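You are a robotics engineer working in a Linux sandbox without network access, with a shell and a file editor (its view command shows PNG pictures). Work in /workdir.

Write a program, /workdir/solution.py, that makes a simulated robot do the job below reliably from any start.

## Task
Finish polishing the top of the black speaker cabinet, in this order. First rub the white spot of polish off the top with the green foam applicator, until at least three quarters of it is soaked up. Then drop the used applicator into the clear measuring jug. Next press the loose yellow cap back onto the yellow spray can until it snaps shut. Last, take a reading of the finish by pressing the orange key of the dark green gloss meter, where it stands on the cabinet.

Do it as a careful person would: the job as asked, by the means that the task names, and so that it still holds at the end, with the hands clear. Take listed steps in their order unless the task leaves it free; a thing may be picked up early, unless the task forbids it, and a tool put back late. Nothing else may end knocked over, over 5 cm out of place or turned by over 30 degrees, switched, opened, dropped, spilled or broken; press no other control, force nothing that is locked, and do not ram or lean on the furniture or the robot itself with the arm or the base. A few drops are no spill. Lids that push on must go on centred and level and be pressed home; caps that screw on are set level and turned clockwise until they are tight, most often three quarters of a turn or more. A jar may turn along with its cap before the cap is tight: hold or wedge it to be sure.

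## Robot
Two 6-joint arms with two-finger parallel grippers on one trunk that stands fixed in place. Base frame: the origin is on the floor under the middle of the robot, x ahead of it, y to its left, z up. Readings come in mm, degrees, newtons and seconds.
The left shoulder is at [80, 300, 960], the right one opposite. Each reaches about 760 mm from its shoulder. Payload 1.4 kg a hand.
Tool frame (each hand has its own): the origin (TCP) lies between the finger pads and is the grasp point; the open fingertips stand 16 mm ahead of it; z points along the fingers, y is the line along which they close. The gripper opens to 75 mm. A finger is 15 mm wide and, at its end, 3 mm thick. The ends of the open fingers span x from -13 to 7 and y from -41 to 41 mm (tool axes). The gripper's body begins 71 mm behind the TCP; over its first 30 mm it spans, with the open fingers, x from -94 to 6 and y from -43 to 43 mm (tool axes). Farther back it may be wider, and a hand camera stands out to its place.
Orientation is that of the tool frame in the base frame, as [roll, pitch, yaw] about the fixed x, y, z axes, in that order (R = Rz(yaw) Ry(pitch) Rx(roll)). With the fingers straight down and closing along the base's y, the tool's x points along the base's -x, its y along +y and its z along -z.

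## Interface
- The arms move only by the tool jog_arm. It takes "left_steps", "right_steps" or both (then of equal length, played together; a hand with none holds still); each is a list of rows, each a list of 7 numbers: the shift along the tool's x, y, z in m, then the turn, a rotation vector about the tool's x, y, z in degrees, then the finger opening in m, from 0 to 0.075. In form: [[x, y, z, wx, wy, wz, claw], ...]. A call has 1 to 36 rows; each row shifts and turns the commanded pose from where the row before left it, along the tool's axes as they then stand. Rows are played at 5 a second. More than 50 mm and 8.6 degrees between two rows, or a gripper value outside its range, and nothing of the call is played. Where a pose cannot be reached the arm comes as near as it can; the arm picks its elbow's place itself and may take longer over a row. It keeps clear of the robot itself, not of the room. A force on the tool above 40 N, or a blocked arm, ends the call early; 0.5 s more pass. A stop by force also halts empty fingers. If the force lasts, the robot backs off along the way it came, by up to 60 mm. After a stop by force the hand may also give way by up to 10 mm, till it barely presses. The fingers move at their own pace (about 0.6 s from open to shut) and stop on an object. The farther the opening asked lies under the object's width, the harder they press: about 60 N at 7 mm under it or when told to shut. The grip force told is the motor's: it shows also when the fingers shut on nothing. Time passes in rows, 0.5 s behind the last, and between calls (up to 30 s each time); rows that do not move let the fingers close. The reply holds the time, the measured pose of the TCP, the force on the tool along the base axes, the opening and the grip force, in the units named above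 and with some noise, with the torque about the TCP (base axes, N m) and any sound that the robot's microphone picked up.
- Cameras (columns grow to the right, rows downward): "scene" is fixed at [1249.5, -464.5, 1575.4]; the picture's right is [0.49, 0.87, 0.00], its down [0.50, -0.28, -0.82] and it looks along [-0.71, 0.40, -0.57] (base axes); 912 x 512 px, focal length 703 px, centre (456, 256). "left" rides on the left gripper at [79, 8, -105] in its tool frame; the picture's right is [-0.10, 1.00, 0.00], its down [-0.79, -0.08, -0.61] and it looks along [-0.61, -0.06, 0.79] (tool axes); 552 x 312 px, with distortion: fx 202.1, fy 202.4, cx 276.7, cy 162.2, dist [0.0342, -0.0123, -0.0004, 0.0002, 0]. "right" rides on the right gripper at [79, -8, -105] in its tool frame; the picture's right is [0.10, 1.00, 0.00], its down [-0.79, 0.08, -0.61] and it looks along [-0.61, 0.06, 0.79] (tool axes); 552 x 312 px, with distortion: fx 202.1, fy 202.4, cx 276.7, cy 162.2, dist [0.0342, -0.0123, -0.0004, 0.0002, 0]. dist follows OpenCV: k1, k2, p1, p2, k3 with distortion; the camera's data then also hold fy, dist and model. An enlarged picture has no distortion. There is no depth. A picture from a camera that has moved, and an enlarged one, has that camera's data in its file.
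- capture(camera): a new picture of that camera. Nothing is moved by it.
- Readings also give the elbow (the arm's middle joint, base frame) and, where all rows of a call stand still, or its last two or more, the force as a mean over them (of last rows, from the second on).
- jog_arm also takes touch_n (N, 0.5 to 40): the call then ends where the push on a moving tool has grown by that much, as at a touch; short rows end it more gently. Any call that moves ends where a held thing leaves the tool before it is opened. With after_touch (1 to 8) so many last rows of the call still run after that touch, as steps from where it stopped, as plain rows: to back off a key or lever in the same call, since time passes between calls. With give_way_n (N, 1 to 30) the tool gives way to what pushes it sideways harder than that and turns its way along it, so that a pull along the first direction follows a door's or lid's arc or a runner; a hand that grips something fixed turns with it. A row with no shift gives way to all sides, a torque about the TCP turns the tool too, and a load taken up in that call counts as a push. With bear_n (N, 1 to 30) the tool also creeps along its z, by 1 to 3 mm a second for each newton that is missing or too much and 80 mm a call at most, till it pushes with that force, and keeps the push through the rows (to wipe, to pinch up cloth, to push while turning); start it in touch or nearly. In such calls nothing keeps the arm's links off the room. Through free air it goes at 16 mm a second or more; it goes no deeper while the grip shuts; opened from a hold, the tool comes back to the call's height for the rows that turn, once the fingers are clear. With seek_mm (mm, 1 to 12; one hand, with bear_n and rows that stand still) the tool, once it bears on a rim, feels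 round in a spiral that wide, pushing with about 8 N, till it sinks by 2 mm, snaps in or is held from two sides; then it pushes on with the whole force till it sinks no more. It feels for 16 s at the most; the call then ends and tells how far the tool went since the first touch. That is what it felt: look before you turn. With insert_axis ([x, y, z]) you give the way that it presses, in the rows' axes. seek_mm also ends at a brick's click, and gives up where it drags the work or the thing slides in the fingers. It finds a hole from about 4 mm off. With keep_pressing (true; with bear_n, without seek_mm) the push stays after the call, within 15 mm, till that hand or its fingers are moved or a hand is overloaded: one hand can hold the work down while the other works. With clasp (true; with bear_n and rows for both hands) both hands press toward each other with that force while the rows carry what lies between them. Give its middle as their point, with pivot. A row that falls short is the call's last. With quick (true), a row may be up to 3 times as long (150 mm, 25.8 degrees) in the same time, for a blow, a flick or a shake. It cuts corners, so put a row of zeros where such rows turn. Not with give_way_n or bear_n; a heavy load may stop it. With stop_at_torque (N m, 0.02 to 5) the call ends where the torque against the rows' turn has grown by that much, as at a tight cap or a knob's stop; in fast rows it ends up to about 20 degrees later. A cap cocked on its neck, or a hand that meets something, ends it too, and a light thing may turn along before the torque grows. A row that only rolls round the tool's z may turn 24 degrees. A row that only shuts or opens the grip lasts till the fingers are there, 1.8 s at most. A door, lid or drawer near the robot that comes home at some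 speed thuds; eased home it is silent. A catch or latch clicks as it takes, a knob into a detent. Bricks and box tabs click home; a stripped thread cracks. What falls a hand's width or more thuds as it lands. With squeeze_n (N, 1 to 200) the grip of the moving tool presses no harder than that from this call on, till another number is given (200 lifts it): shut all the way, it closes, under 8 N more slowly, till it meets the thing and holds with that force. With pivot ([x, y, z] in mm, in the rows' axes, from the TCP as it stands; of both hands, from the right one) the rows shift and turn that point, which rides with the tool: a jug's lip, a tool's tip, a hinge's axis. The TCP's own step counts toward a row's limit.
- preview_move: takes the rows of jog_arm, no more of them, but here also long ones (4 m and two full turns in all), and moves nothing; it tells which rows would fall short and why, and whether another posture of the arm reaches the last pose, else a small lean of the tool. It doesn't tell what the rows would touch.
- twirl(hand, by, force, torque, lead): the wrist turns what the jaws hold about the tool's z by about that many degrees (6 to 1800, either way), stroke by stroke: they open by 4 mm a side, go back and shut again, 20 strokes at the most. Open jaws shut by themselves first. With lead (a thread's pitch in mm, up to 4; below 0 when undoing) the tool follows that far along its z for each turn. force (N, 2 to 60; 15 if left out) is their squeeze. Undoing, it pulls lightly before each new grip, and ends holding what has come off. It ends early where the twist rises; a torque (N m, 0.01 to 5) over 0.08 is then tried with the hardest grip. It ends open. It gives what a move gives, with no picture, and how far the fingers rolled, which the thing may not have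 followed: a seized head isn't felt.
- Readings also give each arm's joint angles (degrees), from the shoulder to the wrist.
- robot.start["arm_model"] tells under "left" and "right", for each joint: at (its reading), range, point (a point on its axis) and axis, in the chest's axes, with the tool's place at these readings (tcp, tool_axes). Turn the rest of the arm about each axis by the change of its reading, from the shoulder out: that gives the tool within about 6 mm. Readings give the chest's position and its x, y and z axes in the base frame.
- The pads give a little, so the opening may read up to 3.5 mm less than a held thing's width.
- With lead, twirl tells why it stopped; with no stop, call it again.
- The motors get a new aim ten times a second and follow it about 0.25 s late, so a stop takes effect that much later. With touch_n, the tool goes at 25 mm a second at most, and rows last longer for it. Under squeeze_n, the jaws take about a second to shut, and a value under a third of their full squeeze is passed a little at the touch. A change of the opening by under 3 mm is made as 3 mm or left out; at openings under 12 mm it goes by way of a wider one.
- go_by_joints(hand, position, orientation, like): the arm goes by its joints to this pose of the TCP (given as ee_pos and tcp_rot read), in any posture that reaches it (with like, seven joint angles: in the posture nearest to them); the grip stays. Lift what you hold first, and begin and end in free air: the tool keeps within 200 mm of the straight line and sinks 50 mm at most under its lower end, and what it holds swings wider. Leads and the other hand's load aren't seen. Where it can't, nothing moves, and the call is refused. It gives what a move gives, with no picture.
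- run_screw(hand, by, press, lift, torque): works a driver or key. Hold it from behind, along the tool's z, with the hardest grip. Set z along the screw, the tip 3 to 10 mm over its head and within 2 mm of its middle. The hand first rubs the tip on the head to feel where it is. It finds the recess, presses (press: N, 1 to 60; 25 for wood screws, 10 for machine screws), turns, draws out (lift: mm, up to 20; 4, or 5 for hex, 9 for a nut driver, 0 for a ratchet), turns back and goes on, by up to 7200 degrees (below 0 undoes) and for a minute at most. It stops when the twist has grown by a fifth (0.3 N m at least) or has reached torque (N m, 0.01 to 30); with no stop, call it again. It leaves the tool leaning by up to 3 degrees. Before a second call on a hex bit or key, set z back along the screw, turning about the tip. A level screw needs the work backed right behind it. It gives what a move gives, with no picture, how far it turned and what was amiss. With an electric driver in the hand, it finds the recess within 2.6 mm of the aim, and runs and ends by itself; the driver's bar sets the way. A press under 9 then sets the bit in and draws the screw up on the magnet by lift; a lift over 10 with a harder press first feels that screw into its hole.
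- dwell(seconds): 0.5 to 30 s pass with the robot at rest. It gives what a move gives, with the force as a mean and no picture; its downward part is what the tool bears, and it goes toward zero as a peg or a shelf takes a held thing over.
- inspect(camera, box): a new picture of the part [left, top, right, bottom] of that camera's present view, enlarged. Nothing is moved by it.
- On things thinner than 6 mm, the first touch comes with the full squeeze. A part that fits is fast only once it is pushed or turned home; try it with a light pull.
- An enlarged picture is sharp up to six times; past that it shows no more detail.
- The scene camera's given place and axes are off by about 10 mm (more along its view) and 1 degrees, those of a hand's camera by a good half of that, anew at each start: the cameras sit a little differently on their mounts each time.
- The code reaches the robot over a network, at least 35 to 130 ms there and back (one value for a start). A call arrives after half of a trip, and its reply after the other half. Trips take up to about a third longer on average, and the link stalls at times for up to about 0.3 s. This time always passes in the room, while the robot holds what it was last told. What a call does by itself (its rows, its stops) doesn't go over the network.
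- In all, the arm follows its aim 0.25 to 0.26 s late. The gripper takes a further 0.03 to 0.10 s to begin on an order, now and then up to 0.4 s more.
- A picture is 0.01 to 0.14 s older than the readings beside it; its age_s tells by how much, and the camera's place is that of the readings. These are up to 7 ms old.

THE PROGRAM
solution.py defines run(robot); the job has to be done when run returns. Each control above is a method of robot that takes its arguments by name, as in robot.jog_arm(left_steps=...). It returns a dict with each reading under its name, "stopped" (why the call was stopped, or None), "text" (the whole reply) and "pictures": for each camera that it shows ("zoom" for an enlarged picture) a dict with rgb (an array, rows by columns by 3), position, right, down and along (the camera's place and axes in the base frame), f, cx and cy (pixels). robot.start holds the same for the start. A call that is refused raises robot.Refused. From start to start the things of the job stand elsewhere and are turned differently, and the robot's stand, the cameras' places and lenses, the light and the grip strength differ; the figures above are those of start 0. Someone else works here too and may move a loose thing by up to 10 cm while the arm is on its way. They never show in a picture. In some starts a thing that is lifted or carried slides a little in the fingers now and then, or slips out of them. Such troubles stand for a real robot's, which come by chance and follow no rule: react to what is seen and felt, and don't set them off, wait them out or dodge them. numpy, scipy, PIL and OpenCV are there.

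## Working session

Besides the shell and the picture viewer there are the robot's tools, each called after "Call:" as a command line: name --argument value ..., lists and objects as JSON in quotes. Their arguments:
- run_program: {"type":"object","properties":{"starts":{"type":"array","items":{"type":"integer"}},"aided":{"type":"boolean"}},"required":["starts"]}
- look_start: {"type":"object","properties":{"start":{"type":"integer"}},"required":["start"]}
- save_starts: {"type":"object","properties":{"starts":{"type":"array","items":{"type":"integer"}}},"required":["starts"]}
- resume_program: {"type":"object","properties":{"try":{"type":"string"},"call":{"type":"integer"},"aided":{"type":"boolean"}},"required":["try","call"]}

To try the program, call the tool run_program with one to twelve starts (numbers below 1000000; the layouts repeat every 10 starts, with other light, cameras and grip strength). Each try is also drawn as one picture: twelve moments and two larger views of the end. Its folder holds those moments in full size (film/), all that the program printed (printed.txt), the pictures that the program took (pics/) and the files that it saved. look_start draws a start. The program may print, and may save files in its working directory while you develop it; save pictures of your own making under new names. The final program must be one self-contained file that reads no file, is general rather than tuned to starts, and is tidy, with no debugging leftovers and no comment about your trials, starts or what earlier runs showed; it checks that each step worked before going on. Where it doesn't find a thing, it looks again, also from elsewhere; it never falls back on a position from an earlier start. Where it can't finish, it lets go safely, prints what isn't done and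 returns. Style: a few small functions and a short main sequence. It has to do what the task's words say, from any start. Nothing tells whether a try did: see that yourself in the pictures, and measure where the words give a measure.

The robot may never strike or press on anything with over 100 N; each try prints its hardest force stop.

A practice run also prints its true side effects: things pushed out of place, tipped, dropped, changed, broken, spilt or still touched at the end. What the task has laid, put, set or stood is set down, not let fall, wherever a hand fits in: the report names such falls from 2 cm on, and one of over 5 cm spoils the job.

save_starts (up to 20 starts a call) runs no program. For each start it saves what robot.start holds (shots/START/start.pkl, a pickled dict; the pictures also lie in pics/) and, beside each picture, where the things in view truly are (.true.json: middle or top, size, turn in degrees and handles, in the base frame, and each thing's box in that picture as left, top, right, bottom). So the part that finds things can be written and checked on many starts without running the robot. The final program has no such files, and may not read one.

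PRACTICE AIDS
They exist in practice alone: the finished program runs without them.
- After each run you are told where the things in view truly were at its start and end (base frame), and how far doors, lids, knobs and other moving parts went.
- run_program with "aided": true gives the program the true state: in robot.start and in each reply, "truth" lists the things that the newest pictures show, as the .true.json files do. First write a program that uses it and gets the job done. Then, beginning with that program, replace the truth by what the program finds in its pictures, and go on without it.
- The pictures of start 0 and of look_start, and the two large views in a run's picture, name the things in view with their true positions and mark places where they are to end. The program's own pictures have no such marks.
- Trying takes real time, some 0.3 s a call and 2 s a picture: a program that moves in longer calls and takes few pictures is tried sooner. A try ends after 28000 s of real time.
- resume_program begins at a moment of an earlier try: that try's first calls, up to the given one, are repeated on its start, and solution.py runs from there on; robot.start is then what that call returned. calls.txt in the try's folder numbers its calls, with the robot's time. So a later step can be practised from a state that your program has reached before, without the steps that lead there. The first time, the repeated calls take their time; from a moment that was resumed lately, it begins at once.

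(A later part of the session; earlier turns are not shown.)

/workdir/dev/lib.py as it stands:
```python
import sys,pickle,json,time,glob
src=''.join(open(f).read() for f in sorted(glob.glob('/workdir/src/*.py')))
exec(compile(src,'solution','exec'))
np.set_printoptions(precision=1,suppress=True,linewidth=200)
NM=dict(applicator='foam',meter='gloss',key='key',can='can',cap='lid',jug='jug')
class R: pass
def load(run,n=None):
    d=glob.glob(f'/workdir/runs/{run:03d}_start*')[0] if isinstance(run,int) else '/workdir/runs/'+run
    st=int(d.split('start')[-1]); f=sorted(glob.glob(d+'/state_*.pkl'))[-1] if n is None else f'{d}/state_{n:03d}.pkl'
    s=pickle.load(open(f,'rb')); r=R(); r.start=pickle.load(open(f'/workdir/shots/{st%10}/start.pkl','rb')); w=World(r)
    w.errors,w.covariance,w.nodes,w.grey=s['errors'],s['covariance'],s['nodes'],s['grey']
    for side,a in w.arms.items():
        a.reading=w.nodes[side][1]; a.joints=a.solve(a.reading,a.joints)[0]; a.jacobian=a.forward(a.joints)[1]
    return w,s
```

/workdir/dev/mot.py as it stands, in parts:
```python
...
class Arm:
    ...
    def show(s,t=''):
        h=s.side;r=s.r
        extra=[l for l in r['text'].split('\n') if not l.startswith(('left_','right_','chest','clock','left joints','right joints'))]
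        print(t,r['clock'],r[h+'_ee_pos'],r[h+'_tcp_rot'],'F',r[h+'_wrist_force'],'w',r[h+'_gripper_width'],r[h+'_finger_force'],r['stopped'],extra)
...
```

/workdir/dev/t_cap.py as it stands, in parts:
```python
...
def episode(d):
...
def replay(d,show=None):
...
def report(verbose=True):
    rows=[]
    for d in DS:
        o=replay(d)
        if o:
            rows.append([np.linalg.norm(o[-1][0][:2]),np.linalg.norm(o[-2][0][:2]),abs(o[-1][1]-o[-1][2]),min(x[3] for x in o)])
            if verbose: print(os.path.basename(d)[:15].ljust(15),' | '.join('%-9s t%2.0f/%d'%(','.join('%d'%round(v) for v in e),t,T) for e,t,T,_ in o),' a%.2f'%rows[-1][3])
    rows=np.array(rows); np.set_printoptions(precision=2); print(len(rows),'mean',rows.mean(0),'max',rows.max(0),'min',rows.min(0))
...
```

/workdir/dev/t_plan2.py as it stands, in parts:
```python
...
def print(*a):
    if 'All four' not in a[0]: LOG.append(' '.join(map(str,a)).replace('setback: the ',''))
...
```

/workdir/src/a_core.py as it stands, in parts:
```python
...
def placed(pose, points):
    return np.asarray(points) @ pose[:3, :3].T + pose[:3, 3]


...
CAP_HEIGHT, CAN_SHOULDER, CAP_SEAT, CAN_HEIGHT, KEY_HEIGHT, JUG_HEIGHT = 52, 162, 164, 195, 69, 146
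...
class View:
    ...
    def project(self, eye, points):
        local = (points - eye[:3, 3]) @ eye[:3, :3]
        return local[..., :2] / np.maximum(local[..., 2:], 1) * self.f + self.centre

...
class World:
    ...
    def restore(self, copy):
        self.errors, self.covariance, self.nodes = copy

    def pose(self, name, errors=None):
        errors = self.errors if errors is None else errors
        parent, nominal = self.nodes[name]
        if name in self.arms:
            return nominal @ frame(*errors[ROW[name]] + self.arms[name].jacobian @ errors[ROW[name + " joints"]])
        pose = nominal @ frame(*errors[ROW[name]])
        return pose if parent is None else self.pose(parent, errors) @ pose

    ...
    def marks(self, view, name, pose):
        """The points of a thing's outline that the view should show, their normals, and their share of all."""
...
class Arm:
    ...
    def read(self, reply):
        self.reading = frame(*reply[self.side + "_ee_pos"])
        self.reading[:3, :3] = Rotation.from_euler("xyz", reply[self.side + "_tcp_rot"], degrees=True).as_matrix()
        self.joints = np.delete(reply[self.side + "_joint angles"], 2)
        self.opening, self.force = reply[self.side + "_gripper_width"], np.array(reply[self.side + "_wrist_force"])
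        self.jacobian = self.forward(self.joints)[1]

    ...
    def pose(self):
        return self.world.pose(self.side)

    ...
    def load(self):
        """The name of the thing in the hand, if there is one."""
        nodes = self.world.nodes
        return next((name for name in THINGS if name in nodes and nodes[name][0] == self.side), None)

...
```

```bash
cd /workdir; sed -n 328,392p src/a_core.py; cat dev/t_cap.py; cat build.sh; ls dev; ls runs | tail -20
```

```text
        reply = self.call("inspect", camera=camera, box=[int(round(v)) for v in (*low, *high)])
        return View(camera, reply["pictures"]["zoom"], self.grey[camera])

    def corners(self, *names):
        known = [placed(self.pose(name), SOLIDS[name].corners) for name in names if name in self.nodes]
        return np.vstack(known + [np.zeros((0, 3))])

    def hidden(self, camera, points, but=()):
        """Which points a hand or another thing hides from the camera."""
        eye = self.place(camera + " camera")
        hidden = np.zeros(len(points), bool)
        for side, arm in self.arms.items():
            for solid, pose in hand_parts(arm.opening):
                hidden |= solid.hides(self.pose(side) @ pose, eye, points, 1.5 if side == camera else 4)
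        for name, solid in SOLIDS.items():
            if name in self.nodes and name not in but and name not in ("jug", "key"):
                hidden |= solid.hides(self.pose(name), eye, points, -1.5)
        return hidden

    def marks(self, view, name, pose):
        """The points of a thing's outline that the view should show, their normals, and their share of all."""
        eye, corners = self.pose(view.camera + " camera"), OUTLINES[name][1]
        if ((placed(pose, corners) - eye[:3, 3]) @ eye[:3, 2]).min() < 15:
            return corners[:0], corners[:0, :2], 0
        points, normals = outline(name, corners, view.project(eye, placed(pose, corners)),
                                  np.linalg.solve(pose, eye)[:3, 3])
        shown = view.holds(view.project(eye, placed(pose, points)))
        if name in THINGS:
            shown &= ~self.hidden(view.camera, placed(pose, points), but=(name,))
        return points[shown], normals[shown], shown.mean()

    def fit(self, views, names):
        """Update the estimate from the outlines of these things, closing in on them step by step."""
        prior, stiffness = self.errors.ravel().copy(), np.linalg.inv(self.covariance)
        for narrowing in (1, 0.4, 0.25, 0.15, 0.07, 0):
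            found = [self.compare(view, name, narrowing) for view in views for name in names]
            if not found:
                return
            slopes, gaps, noise, tolerance = (np.concatenate(part) for part in zip(*found))
            step = np.zeros(prior.size)
            for _ in range(6):
                weighted = slopes.T / (12 * noise ** 2) / (1 + ((gaps - slopes @ step) / tolerance) ** 2)
                step = np.linalg.solve(stiffness + weighted @ slopes,
                                       weighted @ gaps - stiffness @ (self.errors.ravel() - prior))
            self.errors += step.reshape(-1, 6)
        self.covariance = np.linalg.inv(stiffness + weighted @ slopes)

    def compare(self, view, name, narrowing):
        """The gaps between an outline and the picture's edges, and how they change with the errors."""
        node, camera = name if name in THINGS else view.camera, view.camera + " camera"
        points, normals, share = self.marks(view, name, self.pose(node))
        slopes = np.zeros((len(points), self.errors.size))
        if share < 0.1:
            return slopes[:0], np.zeros(0), np.zeros(0), np.zeros(0)

        def pixels(errors):
            return view.project(self.pose(camera, errors), placed(self.pose(node, errors), points))

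        now = pixels(self.errors)
        for row, column in product(self.chain(node) | self.chain(camera), range(6)):
            errors = self.errors.copy()
            errors[row, column] += 0.01
            slopes[:, 6 * row + column] = ((pixels(errors) - now) * normals).sum(axis=1) / 0.01
        scale = view.f / np.linalg.norm(placed(self.pose(node), points) - self.place(camera), axis=1)
        noise = 0.3 + 0.25 * scale
from lib import *
import re,os
def replies(d):
    out={}
    for m in re.finditer(r'^(\d+) clock:.*?(?=^\d+ clock:|\Z)',open(d+'/texts.txt').read(),re.S|re.M):
        r={}
        for l in m.group(0).splitlines():
            k,_,v=l.partition(': ')
            if k.startswith(('left_','right_')): r[k]=json.loads(v)
        out[int(m.group(1))]=r
    return out
def episode(d):
    L=open(d+'/log.txt').read().splitlines(); rep=replies(d)
    p=[i for i,l in enumerate(L) if 'pressing<cap_can' in l]
    if not p: return
    g=[i for i,l in enumerate(L[:p[0]]) if "'squeeze_n': 18" in l][-1]
    if any('DISPL' in l or 'SAY' in l for l in L[g:p[0]]): return
    num=lambda l:int(l.split()[0]); n0=num([l for l in L[:g] if ' LOOK ' in l][-1]); looks=[num(l) for l in L[g:p[0]] if ' LOOK ' in l]
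    pics=sorted(glob.glob(d+'/pics/*_zoom.png')); insp=[n for n in range(1,looks[-1]+1) if n not in rep]
    def pic(n):
        f=pics[insp.index(n)]; q=json.load(open(f[:-3]+'json')); q['rgb']=cv2.imread(f)[...,::-1].copy(); return q
    return n0,num(L[g]),looks,rep,pic
def replay(d,show=None):
    e=episode(d)
    if not e: return
    n0,ng,looks,rep,pic=e
    w,s=load(os.path.basename(d),n0); arm=w.arms['right']; w.note(rep[max(n for n in rep if n<n0)]); w.covariance=s['covariance'].copy(); out=[]
    for n in range(n0+1,looks[-1]+1):
        if n in rep: w.note(rep[n])
        if n==ng: w.put('cap',w.pose('cap'),'right',IN_HAND)
        if n in looks:
            views=[View(c,pic(k),w.grey[c]) for c,k in zip(('scene','right')*2,range(n-3,n+1))]
            LOOSEN(w,['cap'] if n==looks[0] else ['cap','can'])
            seen=locate(w,views); T=pickle.load(open(f'{d}/state_{n:03d}.pkl','rb'))['truth']
            cap,can=w.pose('cap'),w.pose('can'); err=(placed(cap,[0,0,26])-T['cap']['centre'])-(placed(can,[0,0,97.3])-T['can']['centre'])
            out.append((err,np.degrees(np.arccos(cap[2,2])),T['cap']['tilt'],agreement(w,views,'cap')))
            if show is not None: show.append((w.copy(),views,n))
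    return out
def LOOSEN(w,names):
    for name in names: w.loosen(name,NUDGED if w.nodes[name][0]=='top' else IN_HAND)
locate_jug=lambda *a: False
import lib; lib.locate_jug=lambda *a: False
DS=sorted(sum((glob.glob(f'/workdir/runs/{r}_*') for r in ('015','016','017','020','021','022','026')),[]))
def report(verbose=True):
    rows=[]
    for d in DS:
        o=replay(d)
        if o:
            rows.append([np.linalg.norm(o[-1][0][:2]),np.linalg.norm(o[-2][0][:2]),abs(o[-1][1]-o[-1][2]),min(x[3] for x in o)])
            if verbose: print(os.path.basename(d)[:15].ljust(15),' | '.join('%-9s t%2.0f/%d'%(','.join('%d'%round(v) for v in e),t,T) for e,t,T,_ in o),' a%.2f'%rows[-1][3])
    rows=np.array(rows); np.set_printoptions(precision=2); print(len(rows),'mean',rows.mean(0),'max',rows.max(0),'min',rows.min(0))
if __name__=='__main__': report(len(sys.argv)<2)
#!/bin/sh
cd /workdir
if [ "$1" = final ]; then cat src/*.py > solution.py; else cat src/*.py dev/hook.py $1 > solution.py; fi
python3 -c "import ast;ast.parse(open('/workdir/solution.py').read())"
__pycache__
a.jpg
a.png
b.jpg
b.png
capstat.py
col.py
dims.pkl
dims.py
ends.py
fing.py
fit.py
grip.py
hand.pkl
hand.py
hook.py
joff.py
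jug.py
jumps.py
kin.py
lib.py
log.sh
m0.png
m12.png
m16.png
m4.png
m8.png
mot.py
o1.txt
o2.txt
p_fade.py
p_fric.py
p_settle.py
polish.py
probe_jug.py
probe_move.py
probe_slip.py
probe_slip_low.py
show.sh
sum.sh
t_can.py
t_cap.py
t_fric.py
t_grip.py
t_hand.py
t_jug.py
t_jugview.py
t_k.py
t_plan.py
t_plan2.py
t_room.py
t_scene.py
t_settle.py
tips.pkl
tips.py
024_start103007
024_start234566
024_start6
024_start62233
024_start82645
024_start92826
025_start271820
025_start281831
025_start291842
025_start301853
025_start311864
025_start321875
025_start331886
025_start341897
025_start351908
025_start361919
025_start371926
025_start381938
026_start381938
027_start381938
```

```bash
cd /workdir; cat dev/hook.py; cat dev/lib.py; cat dev/show.sh; grep -n "LOOK\|SAY" runs/026_start381938/log.txt | cut -c1-220 | sed -n 1,40p
```

```text
# ================= development hook (not part of the final program)
import pickle as _pk, time as _time, traceback as _tb
np.set_printoptions(precision=1, suppress=True, linewidth=220)
_NM = dict(applicator='foam', meter='gloss', key='key', can='can', cap='lid', jug='jug')
_S = dict(n=0, truth={}, fit=0, world=None, t0=_time.time())
def _log(*a):
    with open('log.txt', 'a') as f: print(*a, file=f)
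def _truth(r):
    for t in r.get('truth') or []:
        for k, v in _NM.items():
            if v in t['name']: _S['truth'][k] = t
class _Robot:
    def __init__(s, r): s._r = r; s.start = r.start; s.Refused = r.Refused; _truth(r.start)
    def __getattr__(s, name):
        def call(**k):
            r = getattr(s._r, name)(**k); _S['n'] += 1; _truth(r)
            if k.get('camera') == 'scene' and _S['n'] < 12: _S['box'] = k['box']
            if name not in ('inspect', 'capture'):
                side = 'left' if 'left_steps' in k else 'right'
                rows = k.get(side + '_steps') or []
                o = {a: b for a, b in k.items() if 'steps' not in a}
                snd = [l for l in r['text'].split('\n') if any(w in l.lower() for w in ('sound', 'heard', 'click', 'thud', 'microphone'))]
                import inspect as _i
                who = '<'.join(f.function for f in _i.stack()[2:7] if f.function not in ('play', 'send', 'call', 'persist', 'run', '__enter__', '__exit__', '<module>', '_run'))
                _log(f"{_S['n']:3d} t={r['clock']:.0f} {name[:3]} {side[0]} n={len(rows)} {who} {o or ''} pos={np.array(r[side+'_ee_pos'])} F={np.array(r[side+'_wrist_force'])} w={r[side+'_gripper_width']} g={r[side+'_finger_force']}", ('STOP ' + str(r['stopped'])) if r['stopped'] else '', snd or '')
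                with open('texts.txt', 'a') as f: print(_S['n'], r['text'], file=f)
            return r
        return call
def _overlay(world, views):
    ims = []
    for v in views:
        im = np.clip(v.rgb * world.grey[v.camera], 0, 255).astype(np.uint8); k = 640 / im.shape[1]
        im = cv2.resize(im, (640, 360), interpolation=cv2.INTER_AREA); eye = world.pose(v.camera + ' camera')
        for n in THINGS:
            if n in world.nodes:
                p, _, _ = world.marks(v, n, world.pose(n))
                for u in v.project(eye, placed(world.pose(n), p)): cv2.circle(im, tuple(int(c) for c in (u * k - .5) * 8), 6, (255, 0, 255), -1, cv2.LINE_AA, 3)
        if 'jug' in world.nodes:
            for u in v.project(eye, placed(world.pose('jug'), turned((59, 145)))): cv2.circle(im, tuple(int(c) for c in u.clip(-999, 9999) * k * 8), 6, (0, 0, 255), -1, cv2.LINE_AA, 3)
        ims.append(im)
    if len(ims) % 2: ims.append(ims[0] * 0)
    return np.vstack([np.hstack(ims[i:i + 2]) for i in range(0, len(ims), 2)])[..., ::-1]
_locate0 = locate
def locate(world, views):
    nodes = dict(world.nodes); seen = _locate0(world, views); out = []
    for n in THINGS + ('jug',):
        if n in world.nodes:
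            s = n[:3] + ('*' if nodes.get(n) is not world.nodes[n] else '')
            s += ' %.2f' % agreement(world, views, n) if n != 'jug' else ' %d' % (n in seen)
            if n in _S['truth']:
                c = placed(world.pose(n), [0, 0, dict(applicator=16, meter=31, key=66, can=97.3, cap=26, jug=73)[n]]) + [0, 15 * (n == 'jug'), 0]
                s += ' %s' % np.round(c - _S['truth'][n]['centre'], 0).astype(int).tolist()
            out.append(s.replace(', ', ','))
    _log(f"{_S['n']:3d} LOOK", ' | '.join(out), 'top %.1f' % world.top)
    cv2.imwrite(f"look_{_S['n']:03d}.jpg", _overlay(world, views))
    _save(world)
    return seen
def _save(world):
    _pk.dump(dict(errors=world.errors, covariance=world.covariance, nodes=world.nodes, grey=world.grey, truth=_S['truth'], grips={s: a.grip for s, a in world.arms.items()}, extra=_S.get('extra')), open(f"state_{_S['n']:03d}.pkl", 'wb'))
def _logged(f):
    def g(*a):
        r = f(*a); _log(f"{_S['n']:3d} CHECK", f.__name__, round(float(r), 2)); return r
    return g
green_in_jug, polish_left = _logged(green_in_jug), _logged(polish_left)
_spot0 = locate_spot
def locate_spot(world, views):
    r = _spot0(world, views)
    if r is not None: _log(f"{_S['n']:3d} SPOT", r.mean(axis=0), np.ptp(r, axis=0), len(r) * 2.25)
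    return r
_print = print
def print(*a, **k):
    if 'file' not in k: _log(f"{_S['n']:3d} SAY", *a)
    _print(*a, **k)
_run0 = run
def run(robot):
    try:
        _run0(_Robot(robot))
        cv2.imwrite('end.jpg', robot.inspect(camera='scene', box=_S['box'])['pictures']['zoom']['rgb'][..., ::-1])
    except Exception: _log(_tb.format_exc()); print(_tb.format_exc()[-300:])
    _log('real time', round(_time.time() - _S['t0']))
import sys,pickle,json,time,glob
src=''.join(open(f).read() for f in sorted(glob.glob('/workdir/src/*.py')))
exec(compile(src,'solution','exec'))
np.set_printoptions(precision=1,suppress=True,linewidth=200)
NM=dict(applicator='foam',meter='gloss',key='key',can='can',cap='lid',jug='jug')
class R: pass
def load(run,n=None):
    d=glob.glob(f'/workdir/runs/{run:03d}_start*')[0] if isinstance(run,int) else '/workdir/runs/'+run
    st=int(d.split('start')[-1]); f=sorted(glob.glob(d+'/state_*.pkl'))[-1] if n is None else f'{d}/state_{n:03d}.pkl'
    s=pickle.load(open(f,'rb')); r=R(); r.start=pickle.load(open(f'/workdir/shots/{st%10}/start.pkl','rb')); w=World(r)
    w.errors,w.covariance,w.nodes,w.grey=s['errors'],s['covariance'],s['nodes'],s['grey']
    for side,a in w.arms.items():
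        a.reading=w.nodes[side][1]; a.joints=a.solve(a.reading,a.joints)[0]; a.jacobian=a.forward(a.joints)[1]
    return w,s
#!/bin/sh
# show.sh RUNDIR k... : stacks the k-th last look pictures (lower half only if h) into dev/a.jpg
python3 - "$@" <<'P'
import sys,glob,cv2,numpy as np
d=glob.glob('/workdir/runs/'+sys.argv[1]+'*')[0]; f=sorted(glob.glob(d+'/look_*.jpg')); ims=[]
for k in sys.argv[2:]:
    h=k[-1] if k[-1] in 'tb' else ''; n=int(k.rstrip('tb'))
    im=cv2.imread(f[n] if n<0 else f'{d}/look_{n:03d}.jpg')
    ims.append(im[:360] if h=='t' else im[-360:] if h=='b' else im)
cv2.imwrite('/workdir/dev/a.jpg',np.vstack(ims))
P
1:  1 LOOK app* 1.00 [-15,-3,10] | met* 1.00 [-14,-3,11] | key* 1.00 [-14,-1,11] | can* 0.58 [99,6,11] | jug* 1 [-14,-2,11] top 761.2
2:  4 LOOK app 1.00 [-9,-14,-1] | met 0.85 [-8,-12,1] | key 0.84 [-8,-10,0] | can* 0.59 [105,-3,1] | jug* 1 [-11,-9,0] top 750.4
7: 13 LOOK app 1.00 [1,-10,6] | met 0.81 [-2,-10,7] | key 0.97 [-2,-8,7] | can* 0.81 [-6,-9,7] | cap* 0.93 [-4,-11,7] | jug* 1 [-4,-12,7] top 757.0
11: 19 LOOK app 1.00 [1,-9,6] | met 0.87 [-2,-9,7] | key 0.97 [-2,-8,7] | can 0.68 [-5,-8,7] | cap 0.97 [-3,-10,7] | jug* 1 [2,-10,7] top 756.7
16: 27 LOOK app 1.00 [1,-9,5] | met 0.95 [-2,-9,6] | key 0.96 [-2,-8,6] | can 0.65 [-5,-8,6] | cap 1.00 [-3,-10,6] | jug* 1 [3,-8,6] top 755.9
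22: 36 LOOK app 0.92 [1,-7,5] | met 0.86 [-2,-9,6] | key 0.71 [-2,-7,6] | can 0.70 [-4,-8,6] | cap 0.96 [-3,-10,6] | jug* 1 [3,-9,6] top 755.7
35: 50 LOOK app 0.96 [-1,-8,7] | met 0.85 [-2,-9,6] | key 0.74 [-2,-8,6] | can 0.73 [-4,-8,6] | cap 0.89 [-3,-10,6] | jug* 1 [2,-8,6] top 755.9
37: 57 LOOK app 0.94 [0,-8,6] | met 0.85 [-2,-9,6] | key 0.70 [-2,-8,6] | can 0.70 [-4,-8,6] | cap 0.89 [-3,-10,6] | jug* 1 [3,-8,6] top 755.9
41: 64 LOOK app 0.93 [5,-9,7] | met 1.00 [-1,-10,8] | key 1.00 [-1,-9,7] | can 0.70 [-3,-10,8] | cap 1.00 [-2,-12,7] | jug* 1 [5,-10,8] top 757.6
50: 76 LOOK app 0.05 [5,-11,7] | met 0.98 [-1,-10,8] | key 1.00 [-1,-9,7] | can 0.70 [-3,-10,7] | cap 1.00 [-3,-11,7] | jug* 1 [4,-10,7] top 757.1
56: 84 LOOK app 0.06 [5,-9,8] | met 0.75 [-1,-9,8] | key 1.00 [-1,-7,8] | can 0.17 [-3,-8,8] | cap 1.00 [-3,-10,8] | jug* 1 [4,-8,8] top 758.0
62: 93 LOOK app 0.05 [6,-8,8] | met 0.73 [-1,-8,8] | key 1.00 [-1,-7,8] | can 0.42 [-3,-8,8] | cap 1.00 [-1,-10,7] | jug* 1 [5,-7,8] top 757.6
67:101 LOOK app 0.06 [6,-9,8] | met 0.72 [0,-8,8] | key 1.00 [0,-7,8] | can 0.28 [-3,-8,8] | cap 0.98 [4,-4,3] | jug* 1 [5,-8,8] top 757.7
70:107 LOOK app 0.03 [7,-7,7] | met 0.90 [1,-7,7] | key 1.00 [1,-6,7] | can 0.88 [-1,-7,7] | cap 1.00 [9,-3,3] | jug* 1 [6,-6,7] top 757.1
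73:113 LOOK app 0.03 [6,-8,7] | met 0.86 [0,-8,7] | key 1.00 [0,-7,7] | can 0.85 [-1,-7,7] | cap 0.98 [5,-5,3] | jug* 1 [5,-7,7] top 756.7
77:120 LOOK app 0.05 [6,-9,7] | met 0.86 [0,-8,7] | key 1.00 [0,-7,7] | can 0.85 [-2,-7,7] | cap 0.96 [3,-4,4] | jug* 1 [5,-8,7] top 756.6
101:147 LOOK app 0.03 [7,-9,6] | met 0.99 [0,-9,7] | key 1.00 [0,-8,7] | can 0.55 [-2,-7,7] | cap 0.95 [-2,-8,6] | jug* 1 [6,-8,6] top 756.4
103:152 LOOK app 0.03 [6,-10,6] | met 0.92 [0,-9,7] | key 1.00 [0,-8,7] | can 0.61 [-2,-7,6] | cap 0.95 [-2,-8,6] | jug* 1 [5,-9,6] top 756.3
115:163 SAY All four steps are done.
```

```bash
cd /workdir/dev; time python3 t_cap.py
```

```text
015_start0      -1,-1,1   t 2/1 | 1,2,1     t 1/2 | 1,1,1     t 2/2 | 0,1,1     t 1/0  a0.95
015_start11     3,3,-4    t 1/1 | 0,3,1     t 3/1 | 0,1,1     t 1/2 | 1,2,1     t 1/1  a0.87
015_start13     2,5,12    t 5/0 | 0,1,1     t 2/4 | 0,0,1     t 1/3 | 0,1,0     t 1/2  a0.88
015_start16     1,-1,0    t 4/1 | 0,1,0     t 1/5 | 0,1,0     t 5/6 | 0,1,0     t 1/1  a0.82
015_start2      1,-1,-1   t 4/0 | 2,2,2     t 1/1 | 2,1,1     t 2/2 | 1,1,1     t 1/4  a0.95
015_start3      0,2,0     t 1/1 | 1,3,1     t 2/1 | 0,1,1     t 3/3 | 0,1,1     t 1/1  a0.95
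015_start4      1,0,0     t 3/1 | 1,1,2     t 2/2 | 1,1,1     t 0/1 | 0,0,1     t 1/1  a0.90
015_start6      1,-4,0    t 3/0 | 0,0,2     t 1/4 | 0,0,0     t 2/3 | 0,1,0     t 1/1  a0.92
015_start7      3,5,-3    t 1/0 | 0,1,2     t 2/1 | 1,1,1     t 1/0 | 1,1,1     t 1/1  a0.90
015_start8      3,-2,-1   t 4/0 | 0,0,0     t 3/4 | 0,0,0     t 1/1 | 0,0,0     t 0/1  a0.90
015_start9      1,-1,0    t 2/1 | 0,1,1     t 3/2 | 0,1,0     t 4/5 | 0,1,1     t 1/1  a0.76
021_start1      8,5,-5    t 2/1 | 1,2,2     t 3/1 | 0,2,1     t 3/2 | 1,2,1     t 0/1  a0.81
021_start5      0,0,0     t 3/1 | 1,0,1     t 1/3 | 1,1,1     t 3/4 | 0,1,0     t 1/2  a0.97
021_start7      1,3,-1    t 4/0 | 0,2,2     t 1/4 | 1,2,0     t 2/4 | 0,1,1     t 0/3  a0.89
021_start9      1,1,-1    t 6/0 | 1,3,1     t 3/6 | 0,1,1     t 1/2 | 0,1,1     t 0/4  a0.98
022_start0      0,1,0     t 5/0 | 1,3,-1    t 5/5 | 0,2,0     t 3/5 | 0,1,1     t 2/2  a0.91
022_start2      2,-1,0    t 6/1 | 2,3,0     t 5/4 | 1,1,1     t 1/8 | 1,0,0     t 1/7  a0.81
022_start3      1,1,0     t 2/1 | 2,3,0     t 9/3 | 2,3,0     t 3/5 | 2,2,0     t 0/8  a0.77
022_start9      1,-1,-1   t 7/1 | 0,3,1     t 5/5 | 0,1,1     t 3/2 | 0,1,1     t 2/4  a0.90
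026_start381938 7,3,-5    t 3/0 | 10,4,-5   t 2/2 | 6,3,-3    t 3/4 | 5,3,-3    t 1/7  a0.96
20 mean [1.34 1.61 1.88 0.89] max [5.76 6.8  7.87 0.98] min [0.22 0.29 0.09 0.76]
real	0m48.778s
user	1m22.660s
sys	0m0.579s
```

```bash
cd /workdir/dev; cat > v_cap.py <<'E'
from t_cap import *
def overlay(w,views,names=('cap','can')):
    ims=[]
    for v in views:
        im=np.clip(v.rgb*w.grey[v.camera],0,255).astype(np.uint8); k=760/im.shape[1]
        im=cv2.resize(im,(760,int(im.shape[0]*k)),interpolation=cv2.INTER_CUBIC)[:430]; eye=w.pose(v.camera+' camera')
        for n in names:
            p,_,_=w.marks(v,n,w.pose(n))
            for u in v.project(eye,placed(w.pose(n),p)): cv2.circle(im,tuple(int(c) for c in (u*k-.5)*8),10,(255,0,255),-1,cv2.LINE_AA,3)
        ims.append(cv2.copyMakeBorder(im,0,430-im.shape[0],0,0,0))
    return np.hstack(ims)[...,::-1]
if __name__=='__main__':
    rows=[]
    for a in sys.argv[1:]:
        d,k=a.split(':'); show=[]; o=replay('/workdir/runs/'+d,show); c,views,n=show[int(k)]
        e=episode('/workdir/runs/'+d); w,s=load(d,n); w.restore(c); rep=e[3]; 
        for side,arm in w.arms.items(): arm.read(rep[max(m for m in rep if m<n)])
        rows.append(overlay(w,views[2:])); print(o[int(k)])
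    cv2.imwrite('a.jpg',np.vstack(rows))
E
python3 v_cap.py 026_start381938:1 026_start381938:3 022_start3:3
```

```text
(array([ 9.8,  3.8, -4.7]), np.float64(2.1447966346959206), 2, np.float64(1.0))
(array([ 4.9,  3. , -2.8]), np.float64(1.133844698023961), 7, np.float64(0.9553571428571429))
(array([ 2.2,  2.3, -0. ]), np.float64(0.13002921904322998), 8, np.float64(0.8863636363636361))
```

View /workdir/dev/a.jpg

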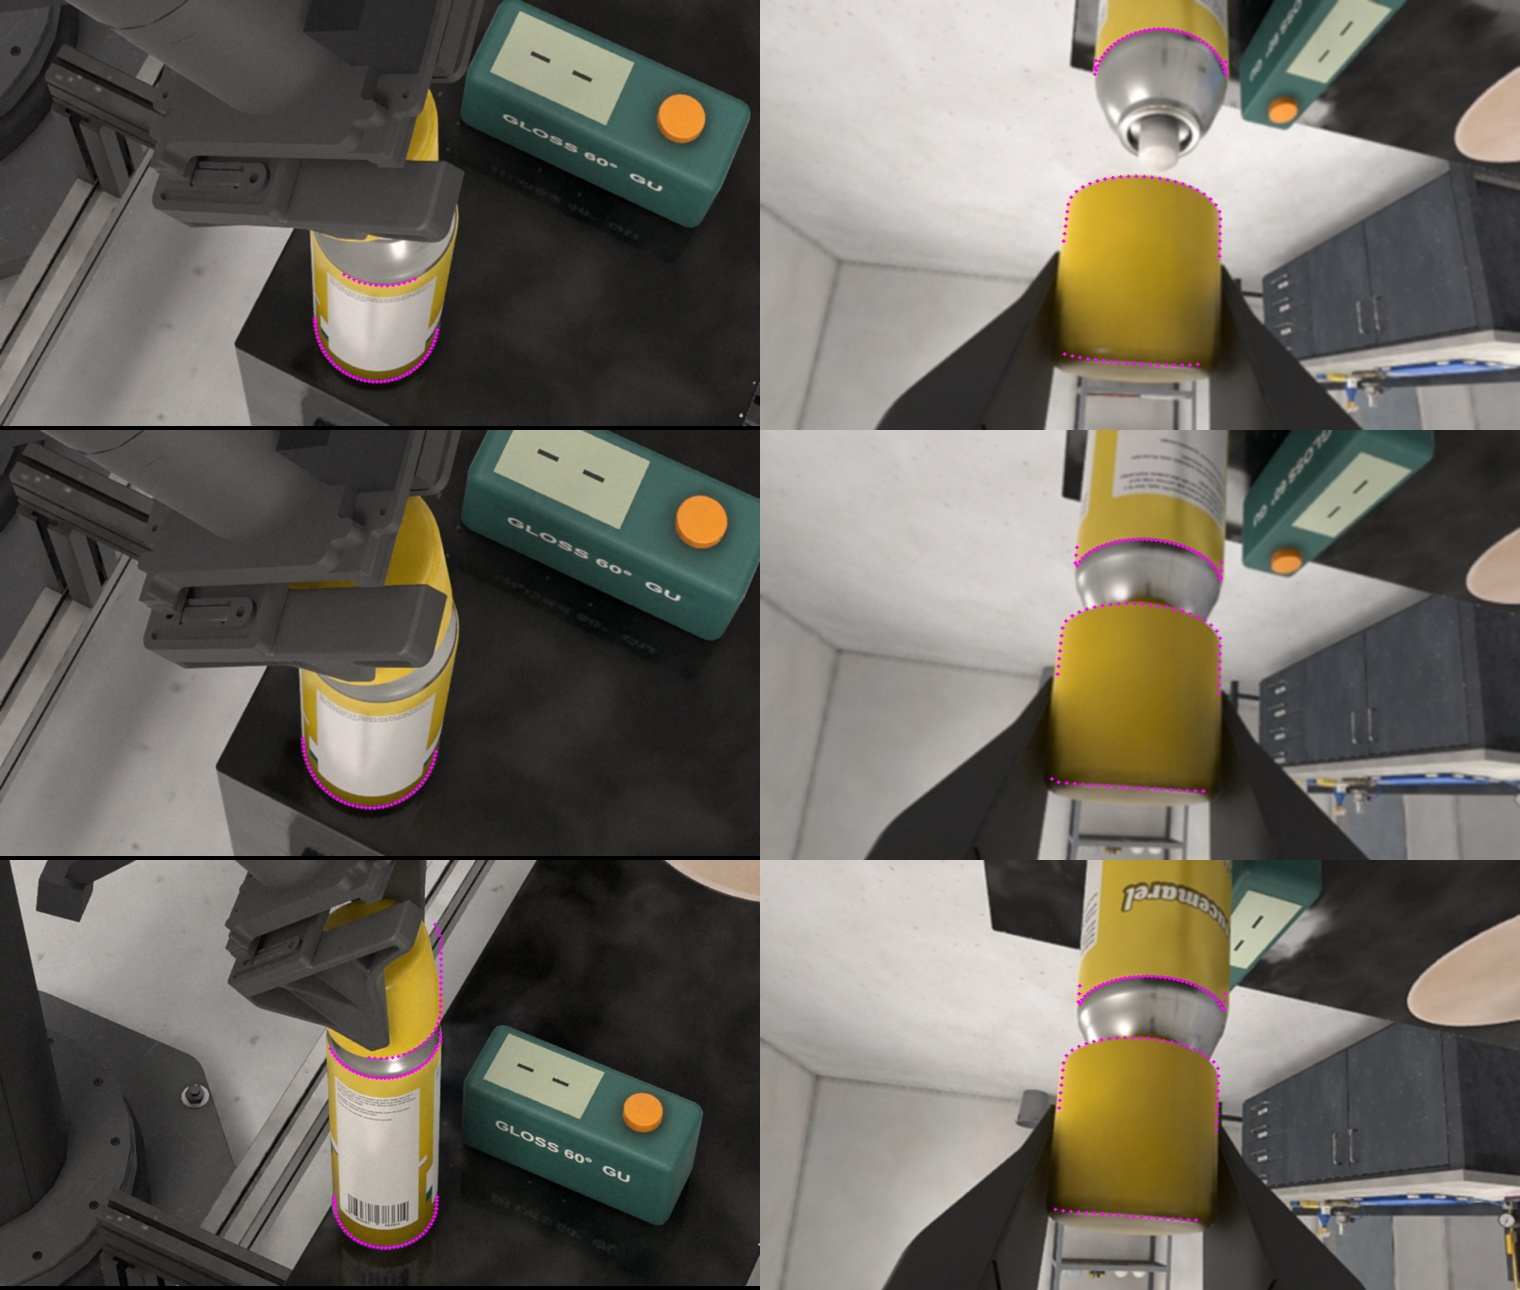

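```bash
cd /workdir/dev; nproc; cat > t_cap2.py <<'E'
import sys,os
os.environ['OMP_NUM_THREADS']='1'; os.environ['OPENBLAS_NUM_THREADS']='1'
import t_cap, lib
from t_cap import *
cv2.setNumThreads(1)
cut,graze,tilt,first=map(float,sys.argv[1:5])
o0=lib.outline
def outline(name,corners,pixels,eye,count=80):
    p,n=o0(name,corners,pixels,eye,count)
    if name=='cap' and eye[2]-CAP_HEIGHT<graze*np.linalg.norm(eye[:2]):
        k=p[:,2]<CAP_HEIGHT-cut; return p[k],n[k]
    return p,n
lib.outline=outline
lib.IN_HAND=t_cap.IN_HAND=(3,3,3,tilt,tilt,tilt)
report(len(sys.argv)>5)
E
for a in "8 0.3 4 0" "8 0.3 2 0" "8 0.3 1 0" "-1 0.3 1.5 0"; do (python3 t_cap2.py $a v > "o_$(echo $a|tr ' ' _).txt" &) ; done; sleep 100; tail -n 21 o_*.txt
```

```text
2
==> o_-1_0.3_1.5_0.txt <==

==> o_8_0.3_1_0.txt <==

==> o_8_0.3_2_0.txt <==

==> o_8_0.3_4_0.txt <==
```

```bash
cd /workdir/dev; sleep 30; tail -n 21 o_*.txt
```

```text
==> o_-1_0.3_1.5_0.txt <==
015_start0      -1,-1,1   t 2/1 | 1,2,1     t 1/2 | 1,1,1     t 2/2 | 0,1,1     t 1/0  a0.94
015_start11     4,3,-5    t 1/1 | 0,3,1     t 3/1 | 0,1,1     t 1/2 | 1,2,1     t 1/1  a0.84
015_start13     2,5,12    t 4/0 | 0,1,1     t 3/4 | -1,0,1    t 2/3 | 0,1,0     t 2/2  a0.86
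015_start16     1,-1,0    t 3/1 | 0,1,0     t 2/5 | 0,1,0     t 5/6 | 0,1,0     t 1/1  a0.82
015_start2      1,-1,0    t 3/0 | 2,3,2     t 1/1 | 2,1,1     t 1/2 | 1,1,1     t 0/4  a0.97
015_start3      0,2,0     t 1/1 | 1,2,1     t 1/1 | 0,1,1     t 2/3 | 0,1,1     t 1/1  a0.94
015_start4      1,0,0     t 2/1 | 1,1,2     t 1/2 | 1,1,1     t 1/1 | 0,0,1     t 0/1  a0.90
015_start6      0,-4,0    t 1/0 | 0,0,2     t 2/4 | 0,0,0     t 2/3 | 0,0,0     t 1/1  a0.93
015_start7      3,5,-3    t 0/0 | 0,1,2     t 1/1 | 1,1,1     t 1/0 | 1,1,1     t 1/1  a0.90
015_start8      3,-2,0    t 1/0 | 0,0,0     t 3/4 | 0,0,0     t 0/1 | 0,0,0     t 0/1  a0.92
015_start9      1,0,0     t 1/1 | 0,1,1     t 1/2 | 0,1,0     t 4/5 | 0,1,1     t 1/1  a0.81
021_start1      9,6,-6    t 2/1 | 1,2,2     t 1/1 | 0,2,1     t 3/2 | 1,2,1     t 0/1  a0.80
021_start5      0,1,0     t 1/1 | 1,1,1     t 1/3 | 1,1,1     t 3/4 | 0,1,0     t 1/2  a0.96
021_start7      1,3,-1    t 2/0 | 0,2,2     t 1/4 | 1,2,0     t 2/4 | 0,1,1     t 1/3  a0.91
021_start9      0,1,-1    t 4/0 | 1,3,1     t 4/6 | 0,1,1     t 1/2 | 0,1,1     t 1/4  a0.92
022_start0      0,1,0     t 2/0 | 1,2,0     t 4/5 | 0,2,0     t 3/5 | 0,1,0     t 1/2  a0.94
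022_start2      2,-1,-1   t 6/1 | 2,3,1     t 3/4 | 1,1,1     t 1/8 | 1,0,0     t 1/7  a0.83
022_start3      5,2,-3    t 1/1 | 2,2,1     t 7/3 | 2,3,0     t 2/5 | 2,2,0     t 1/8  a0.73
022_start9      1,1,-1    t 2/1 | 0,3,1     t 6/5 | 1,1,1     t 1/2 | 0,1,1     t 2/4  a0.86
026_start381938 7,3,-5    t 2/0 | 10,4,-5   t 2/2 | 7,3,-4    t 1/4 | 6,3,-3    t 0/7  a0.97
20 mean [1.4  1.69 1.9  0.89] max [6.67 7.71 7.39 0.97] min [0.25 0.25 0.03 0.73]

==> o_8_0.3_1_0.txt <==
015_start0      -1,-1,1   t 2/1 | 1,2,1     t 1/2 | 1,1,1     t 2/2 | 0,1,1     t 1/0  a0.98
015_start11     4,3,-5    t 1/1 | 0,2,1     t 2/1 | 0,1,1     t 2/2 | 1,1,1     t 0/1  a0.88
015_start13     2,5,12    t 4/0 | 0,1,1     t 3/4 | -1,0,1    t 2/3 | -1,1,0    t 2/2  a0.88
015_start16     1,-1,0    t 2/1 | -1,1,0    t 3/5 | 0,0,0     t 5/6 | 0,1,0     t 0/1  a0.90
015_start2      1,-1,1    t 1/0 | 2,2,1     t 5/1 | 1,1,1     t 3/2 | 1,1,1     t 6/4  a0.96
015_start3      0,2,0     t 1/1 | 1,2,1     t 0/1 | 0,1,1     t 2/3 | 0,1,1     t 1/1  a0.94
015_start4      1,0,0     t 2/1 | 1,1,2     t 2/2 | 1,1,1     t 1/1 | 0,0,1     t 1/1  a0.92
015_start6      0,-4,0    t 1/0 | 0,0,2     t 2/4 | 0,0,0     t 2/3 | 0,0,0     t 0/1  a0.93
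015_start7      3,6,-3    t 0/0 | 0,1,2     t 2/1 | 0,1,1     t 1/0 | 0,0,1     t 2/1  a0.89
015_start8      2,-1,0    t 1/0 | 0,0,0     t 4/4 | 0,0,0     t 0/1 | 0,0,0     t 0/1  a0.92
015_start9      1,0,0     t 1/1 | 0,1,1     t 1/2 | 0,1,0     t 4/5 | 0,1,1     t 1/1  a0.90
021_start1      7,5,-4    t 0/1 | 1,2,2     t 3/1 | 0,2,2     t 1/2 | 0,2,1     t 1/1  a0.99
021_start5      0,1,0     t 1/1 | 1,1,1     t 2/3 | 1,1,1     t 4/4 | 0,1,0     t 1/2  a0.96
021_start7      0,2,0     t 1/0 | -1,1,2    t 5/4 | 0,2,1     t 4/4 | 0,1,1     t 4/3  a0.96
021_start9      0,1,0     t 1/0 | 0,2,1     t 7/6 | -1,1,1    t 4/2 | 0,1,1     t 6/4  a0.93
022_start0      0,1,0     t 1/0 | 1,2,0     t 4/5 | 0,2,0     t 4/5 | 0,1,0     t 1/2  a0.95
022_start2      1,1,0     t 1/1 | 1,2,1     t 6/4 | 1,1,1     t 8/8 | 1,0,1     t 9/7  a0.81
022_start3      5,2,-3    t 0/1 | 0,1,2     t 3/3 | 0,2,1     t 6/5 | 1,1,1     t 9/8  a0.89
022_start9      1,1,-1    t 1/1 | 0,2,1     t 7/5 | 0,1,1     t 2/2 | 0,1,1     t 5/4  a0.91
026_start381938 6,2,-4    t 0/0 | 8,4,-3    t 2/2 | 2,2,0     t 4/4 | 1,2,1     t 7/7  a1.00
20 mean [1.   1.2  0.72 0.93] max [2.03 2.81 2.08 1.  ] min [0.22 0.26 0.07 0.81]

==> o_8_0.3_2_0.txt <==
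015_start0      -1,-1,1   t 2/1 | 1,2,1     t 1/2 | 1,1,1     t 2/2 | 0,1,1     t 1/0  a1.00
015_start11     4,3,-5    t 1/1 | 0,3,1     t 3/1 | 0,1,1     t 2/2 | 1,1,1     t 0/1  a0.85
015_start13     2,5,12    t 5/0 | 0,1,1     t 3/4 | -1,0,1    t 2/3 | 0,1,0     t 2/2  a0.88
015_start16     1,-1,0    t 3/1 | 0,1,0     t 1/5 | 0,1,0     t 4/6 | 0,1,0     t 1/1  a0.83
015_start2      1,-1,1    t 1/0 | 2,2,1     t 5/1 | 1,1,1     t 3/2 | 1,1,1     t 6/4  a0.97
015_start3      0,2,0     t 1/1 | 1,3,1     t 1/1 | 0,1,1     t 2/3 | 0,1,1     t 1/1  a0.94
015_start4      1,0,0     t 3/1 | 1,1,2     t 2/2 | 1,1,1     t 1/1 | 0,0,1     t 1/1  a0.89
015_start6      1,-4,0    t 2/0 | 0,0,2     t 2/4 | 0,0,0     t 2/3 | 0,0,0     t 1/1  a0.93
015_start7      3,5,-3    t 0/0 | 0,1,3     t 3/1 | 0,1,1     t 1/0 | 0,0,1     t 2/1  a0.89
015_start8      3,-2,-1   t 3/0 | 0,0,0     t 3/4 | 0,0,0     t 0/1 | 0,0,0     t 0/1  a0.91
015_start9      1,0,0     t 2/1 | 0,1,1     t 2/2 | 0,1,0     t 4/5 | -1,0,1    t 2/1  a0.89
021_start1      7,5,-4    t 0/1 | 0,2,2     t 4/1 | 0,2,2     t 1/2 | 0,2,1     t 1/1  a0.98
021_start5      0,1,0     t 1/1 | 1,1,1     t 1/3 | 1,1,1     t 3/4 | 0,1,0     t 1/2  a0.96
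021_start7      0,2,1     t 2/0 | -1,1,3    t 6/4 | 0,2,1     t 4/4 | 0,1,1     t 4/3  a0.99
021_start9      1,1,0     t 3/0 | 0,2,1     t 8/6 | -1,1,1    t 4/2 | 0,1,1     t 6/4  a0.95
022_start0      0,1,0     t 3/0 | 1,3,-1    t 4/5 | 0,2,0     t 3/5 | 0,1,0     t 2/2  a0.93
022_start2      1,0,0     t 3/1 | 1,2,1     t 7/4 | 1,1,1     t 8/8 | 1,0,1     t 9/7  a0.85
022_start3      4,2,-2    t 1/1 | 0,1,3     t 2/3 | 1,2,1     t 5/5 | 1,1,1     t 8/8  a0.91
022_start9      1,1,-1    t 3/1 | 0,2,1     t 7/5 | 0,1,1     t 2/2 | 0,1,1     t 5/4  a0.92
026_start381938 6,2,-4    t 1/0 | 8,4,-3    t 3/2 | 2,2,0     t 4/4 | 0,2,1     t 8/7  a1.00
20 mean [1.02 1.22 0.81 0.92] max [2.11 2.69 2.05 1.  ] min [0.22 0.26 0.15 0.83]

==> o_8_0.3_4_0.txt <==
015_start0      -1,-1,1   t 2/1 | 1,2,1     t 1/2 | 1,1,1     t 2/2 | 0,1,1     t 1/0  a1.00
015_start11     4,3,-5    t 1/1 | 0,3,0     t 3/1 | 0,1,1     t 2/2 | 1,1,1     t 0/1  a0.85
015_start13     2,5,12    t 5/0 | 0,1,1     t 2/4 | 0,0,1     t 1/3 | -1,1,0    t 1/2  a0.86
015_start16     1,-1,0    t 4/1 | 0,1,0     t 1/5 | 0,1,0     t 5/6 | 0,1,0     t 1/1  a0.82
015_start2      1,-1,1    t 2/0 | 2,1,1     t 5/1 | 1,1,1     t 2/2 | 1,1,1     t 6/4  a0.96
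015_start3      0,2,0     t 1/1 | 1,3,1     t 2/1 | 0,1,1     t 3/3 | 0,1,1     t 1/1  a0.95
015_start4      0,-1,-1   t 5/1 | 1,1,2     t 1/2 | 1,1,1     t 1/1 | 0,0,1     t 1/1  a0.88
015_start6      1,-4,0    t 3/0 | 0,1,2     t 1/4 | 0,0,1     t 2/3 | 0,1,0     t 1/1  a0.92
015_start7      3,5,-3    t 1/0 | 0,1,3     t 3/1 | 0,1,1     t 1/0 | 0,1,1     t 2/1  a0.90
015_start8      3,-2,-1   t 4/0 | 0,0,0     t 3/4 | 0,0,0     t 1/1 | 0,0,0     t 0/1  a0.90
015_start9      1,-1,0    t 3/1 | 0,1,1     t 3/2 | 0,1,0     t 4/5 | -1,1,1    t 2/1  a0.83
021_start1      7,5,-4    t 1/1 | 0,2,2     t 4/1 | 0,2,1     t 2/2 | 1,2,1     t 0/1  a0.98
021_start5      0,0,0     t 3/1 | 1,0,1     t 1/3 | 1,1,1     t 3/4 | 0,1,0     t 1/2  a0.97
021_start7      0,2,1     t 5/0 | -1,1,2    t 7/4 | 0,2,1     t 4/4 | 0,1,1     t 3/3  a1.00
021_start9      1,1,0     t 4/0 | 0,2,1     t 8/6 | -1,1,1    t 4/2 | 0,1,1     t 6/4  a0.95
022_start0      0,1,0     t 5/0 | 1,3,-1    t 5/5 | 0,2,0     t 3/5 | 0,1,1     t 2/2  a0.91
022_start2      1,0,0     t 4/1 | 1,1,1     t 8/4 | 1,1,1     t 8/8 | 1,0,1     t 9/7  a0.85
022_start3      3,2,-1    t 3/1 | 0,1,3     t 3/3 | 1,2,1     t 5/5 | 1,1,1     t 8/8  a0.93
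022_start9      1,1,0     t 3/1 | 0,2,1     t 8/5 | 0,1,1     t 2/2 | 0,1,1     t 5/4  a0.92
026_start381938 6,2,-4    t 1/0 | 8,4,-3    t 3/2 | 2,2,0     t 4/4 | 0,2,1     t 8/7  a1.00
20 mean [1.03 1.23 0.88 0.92] max [2.13 2.91 2.26 1.  ] min [0.23 0.26 0.09 0.82]
```

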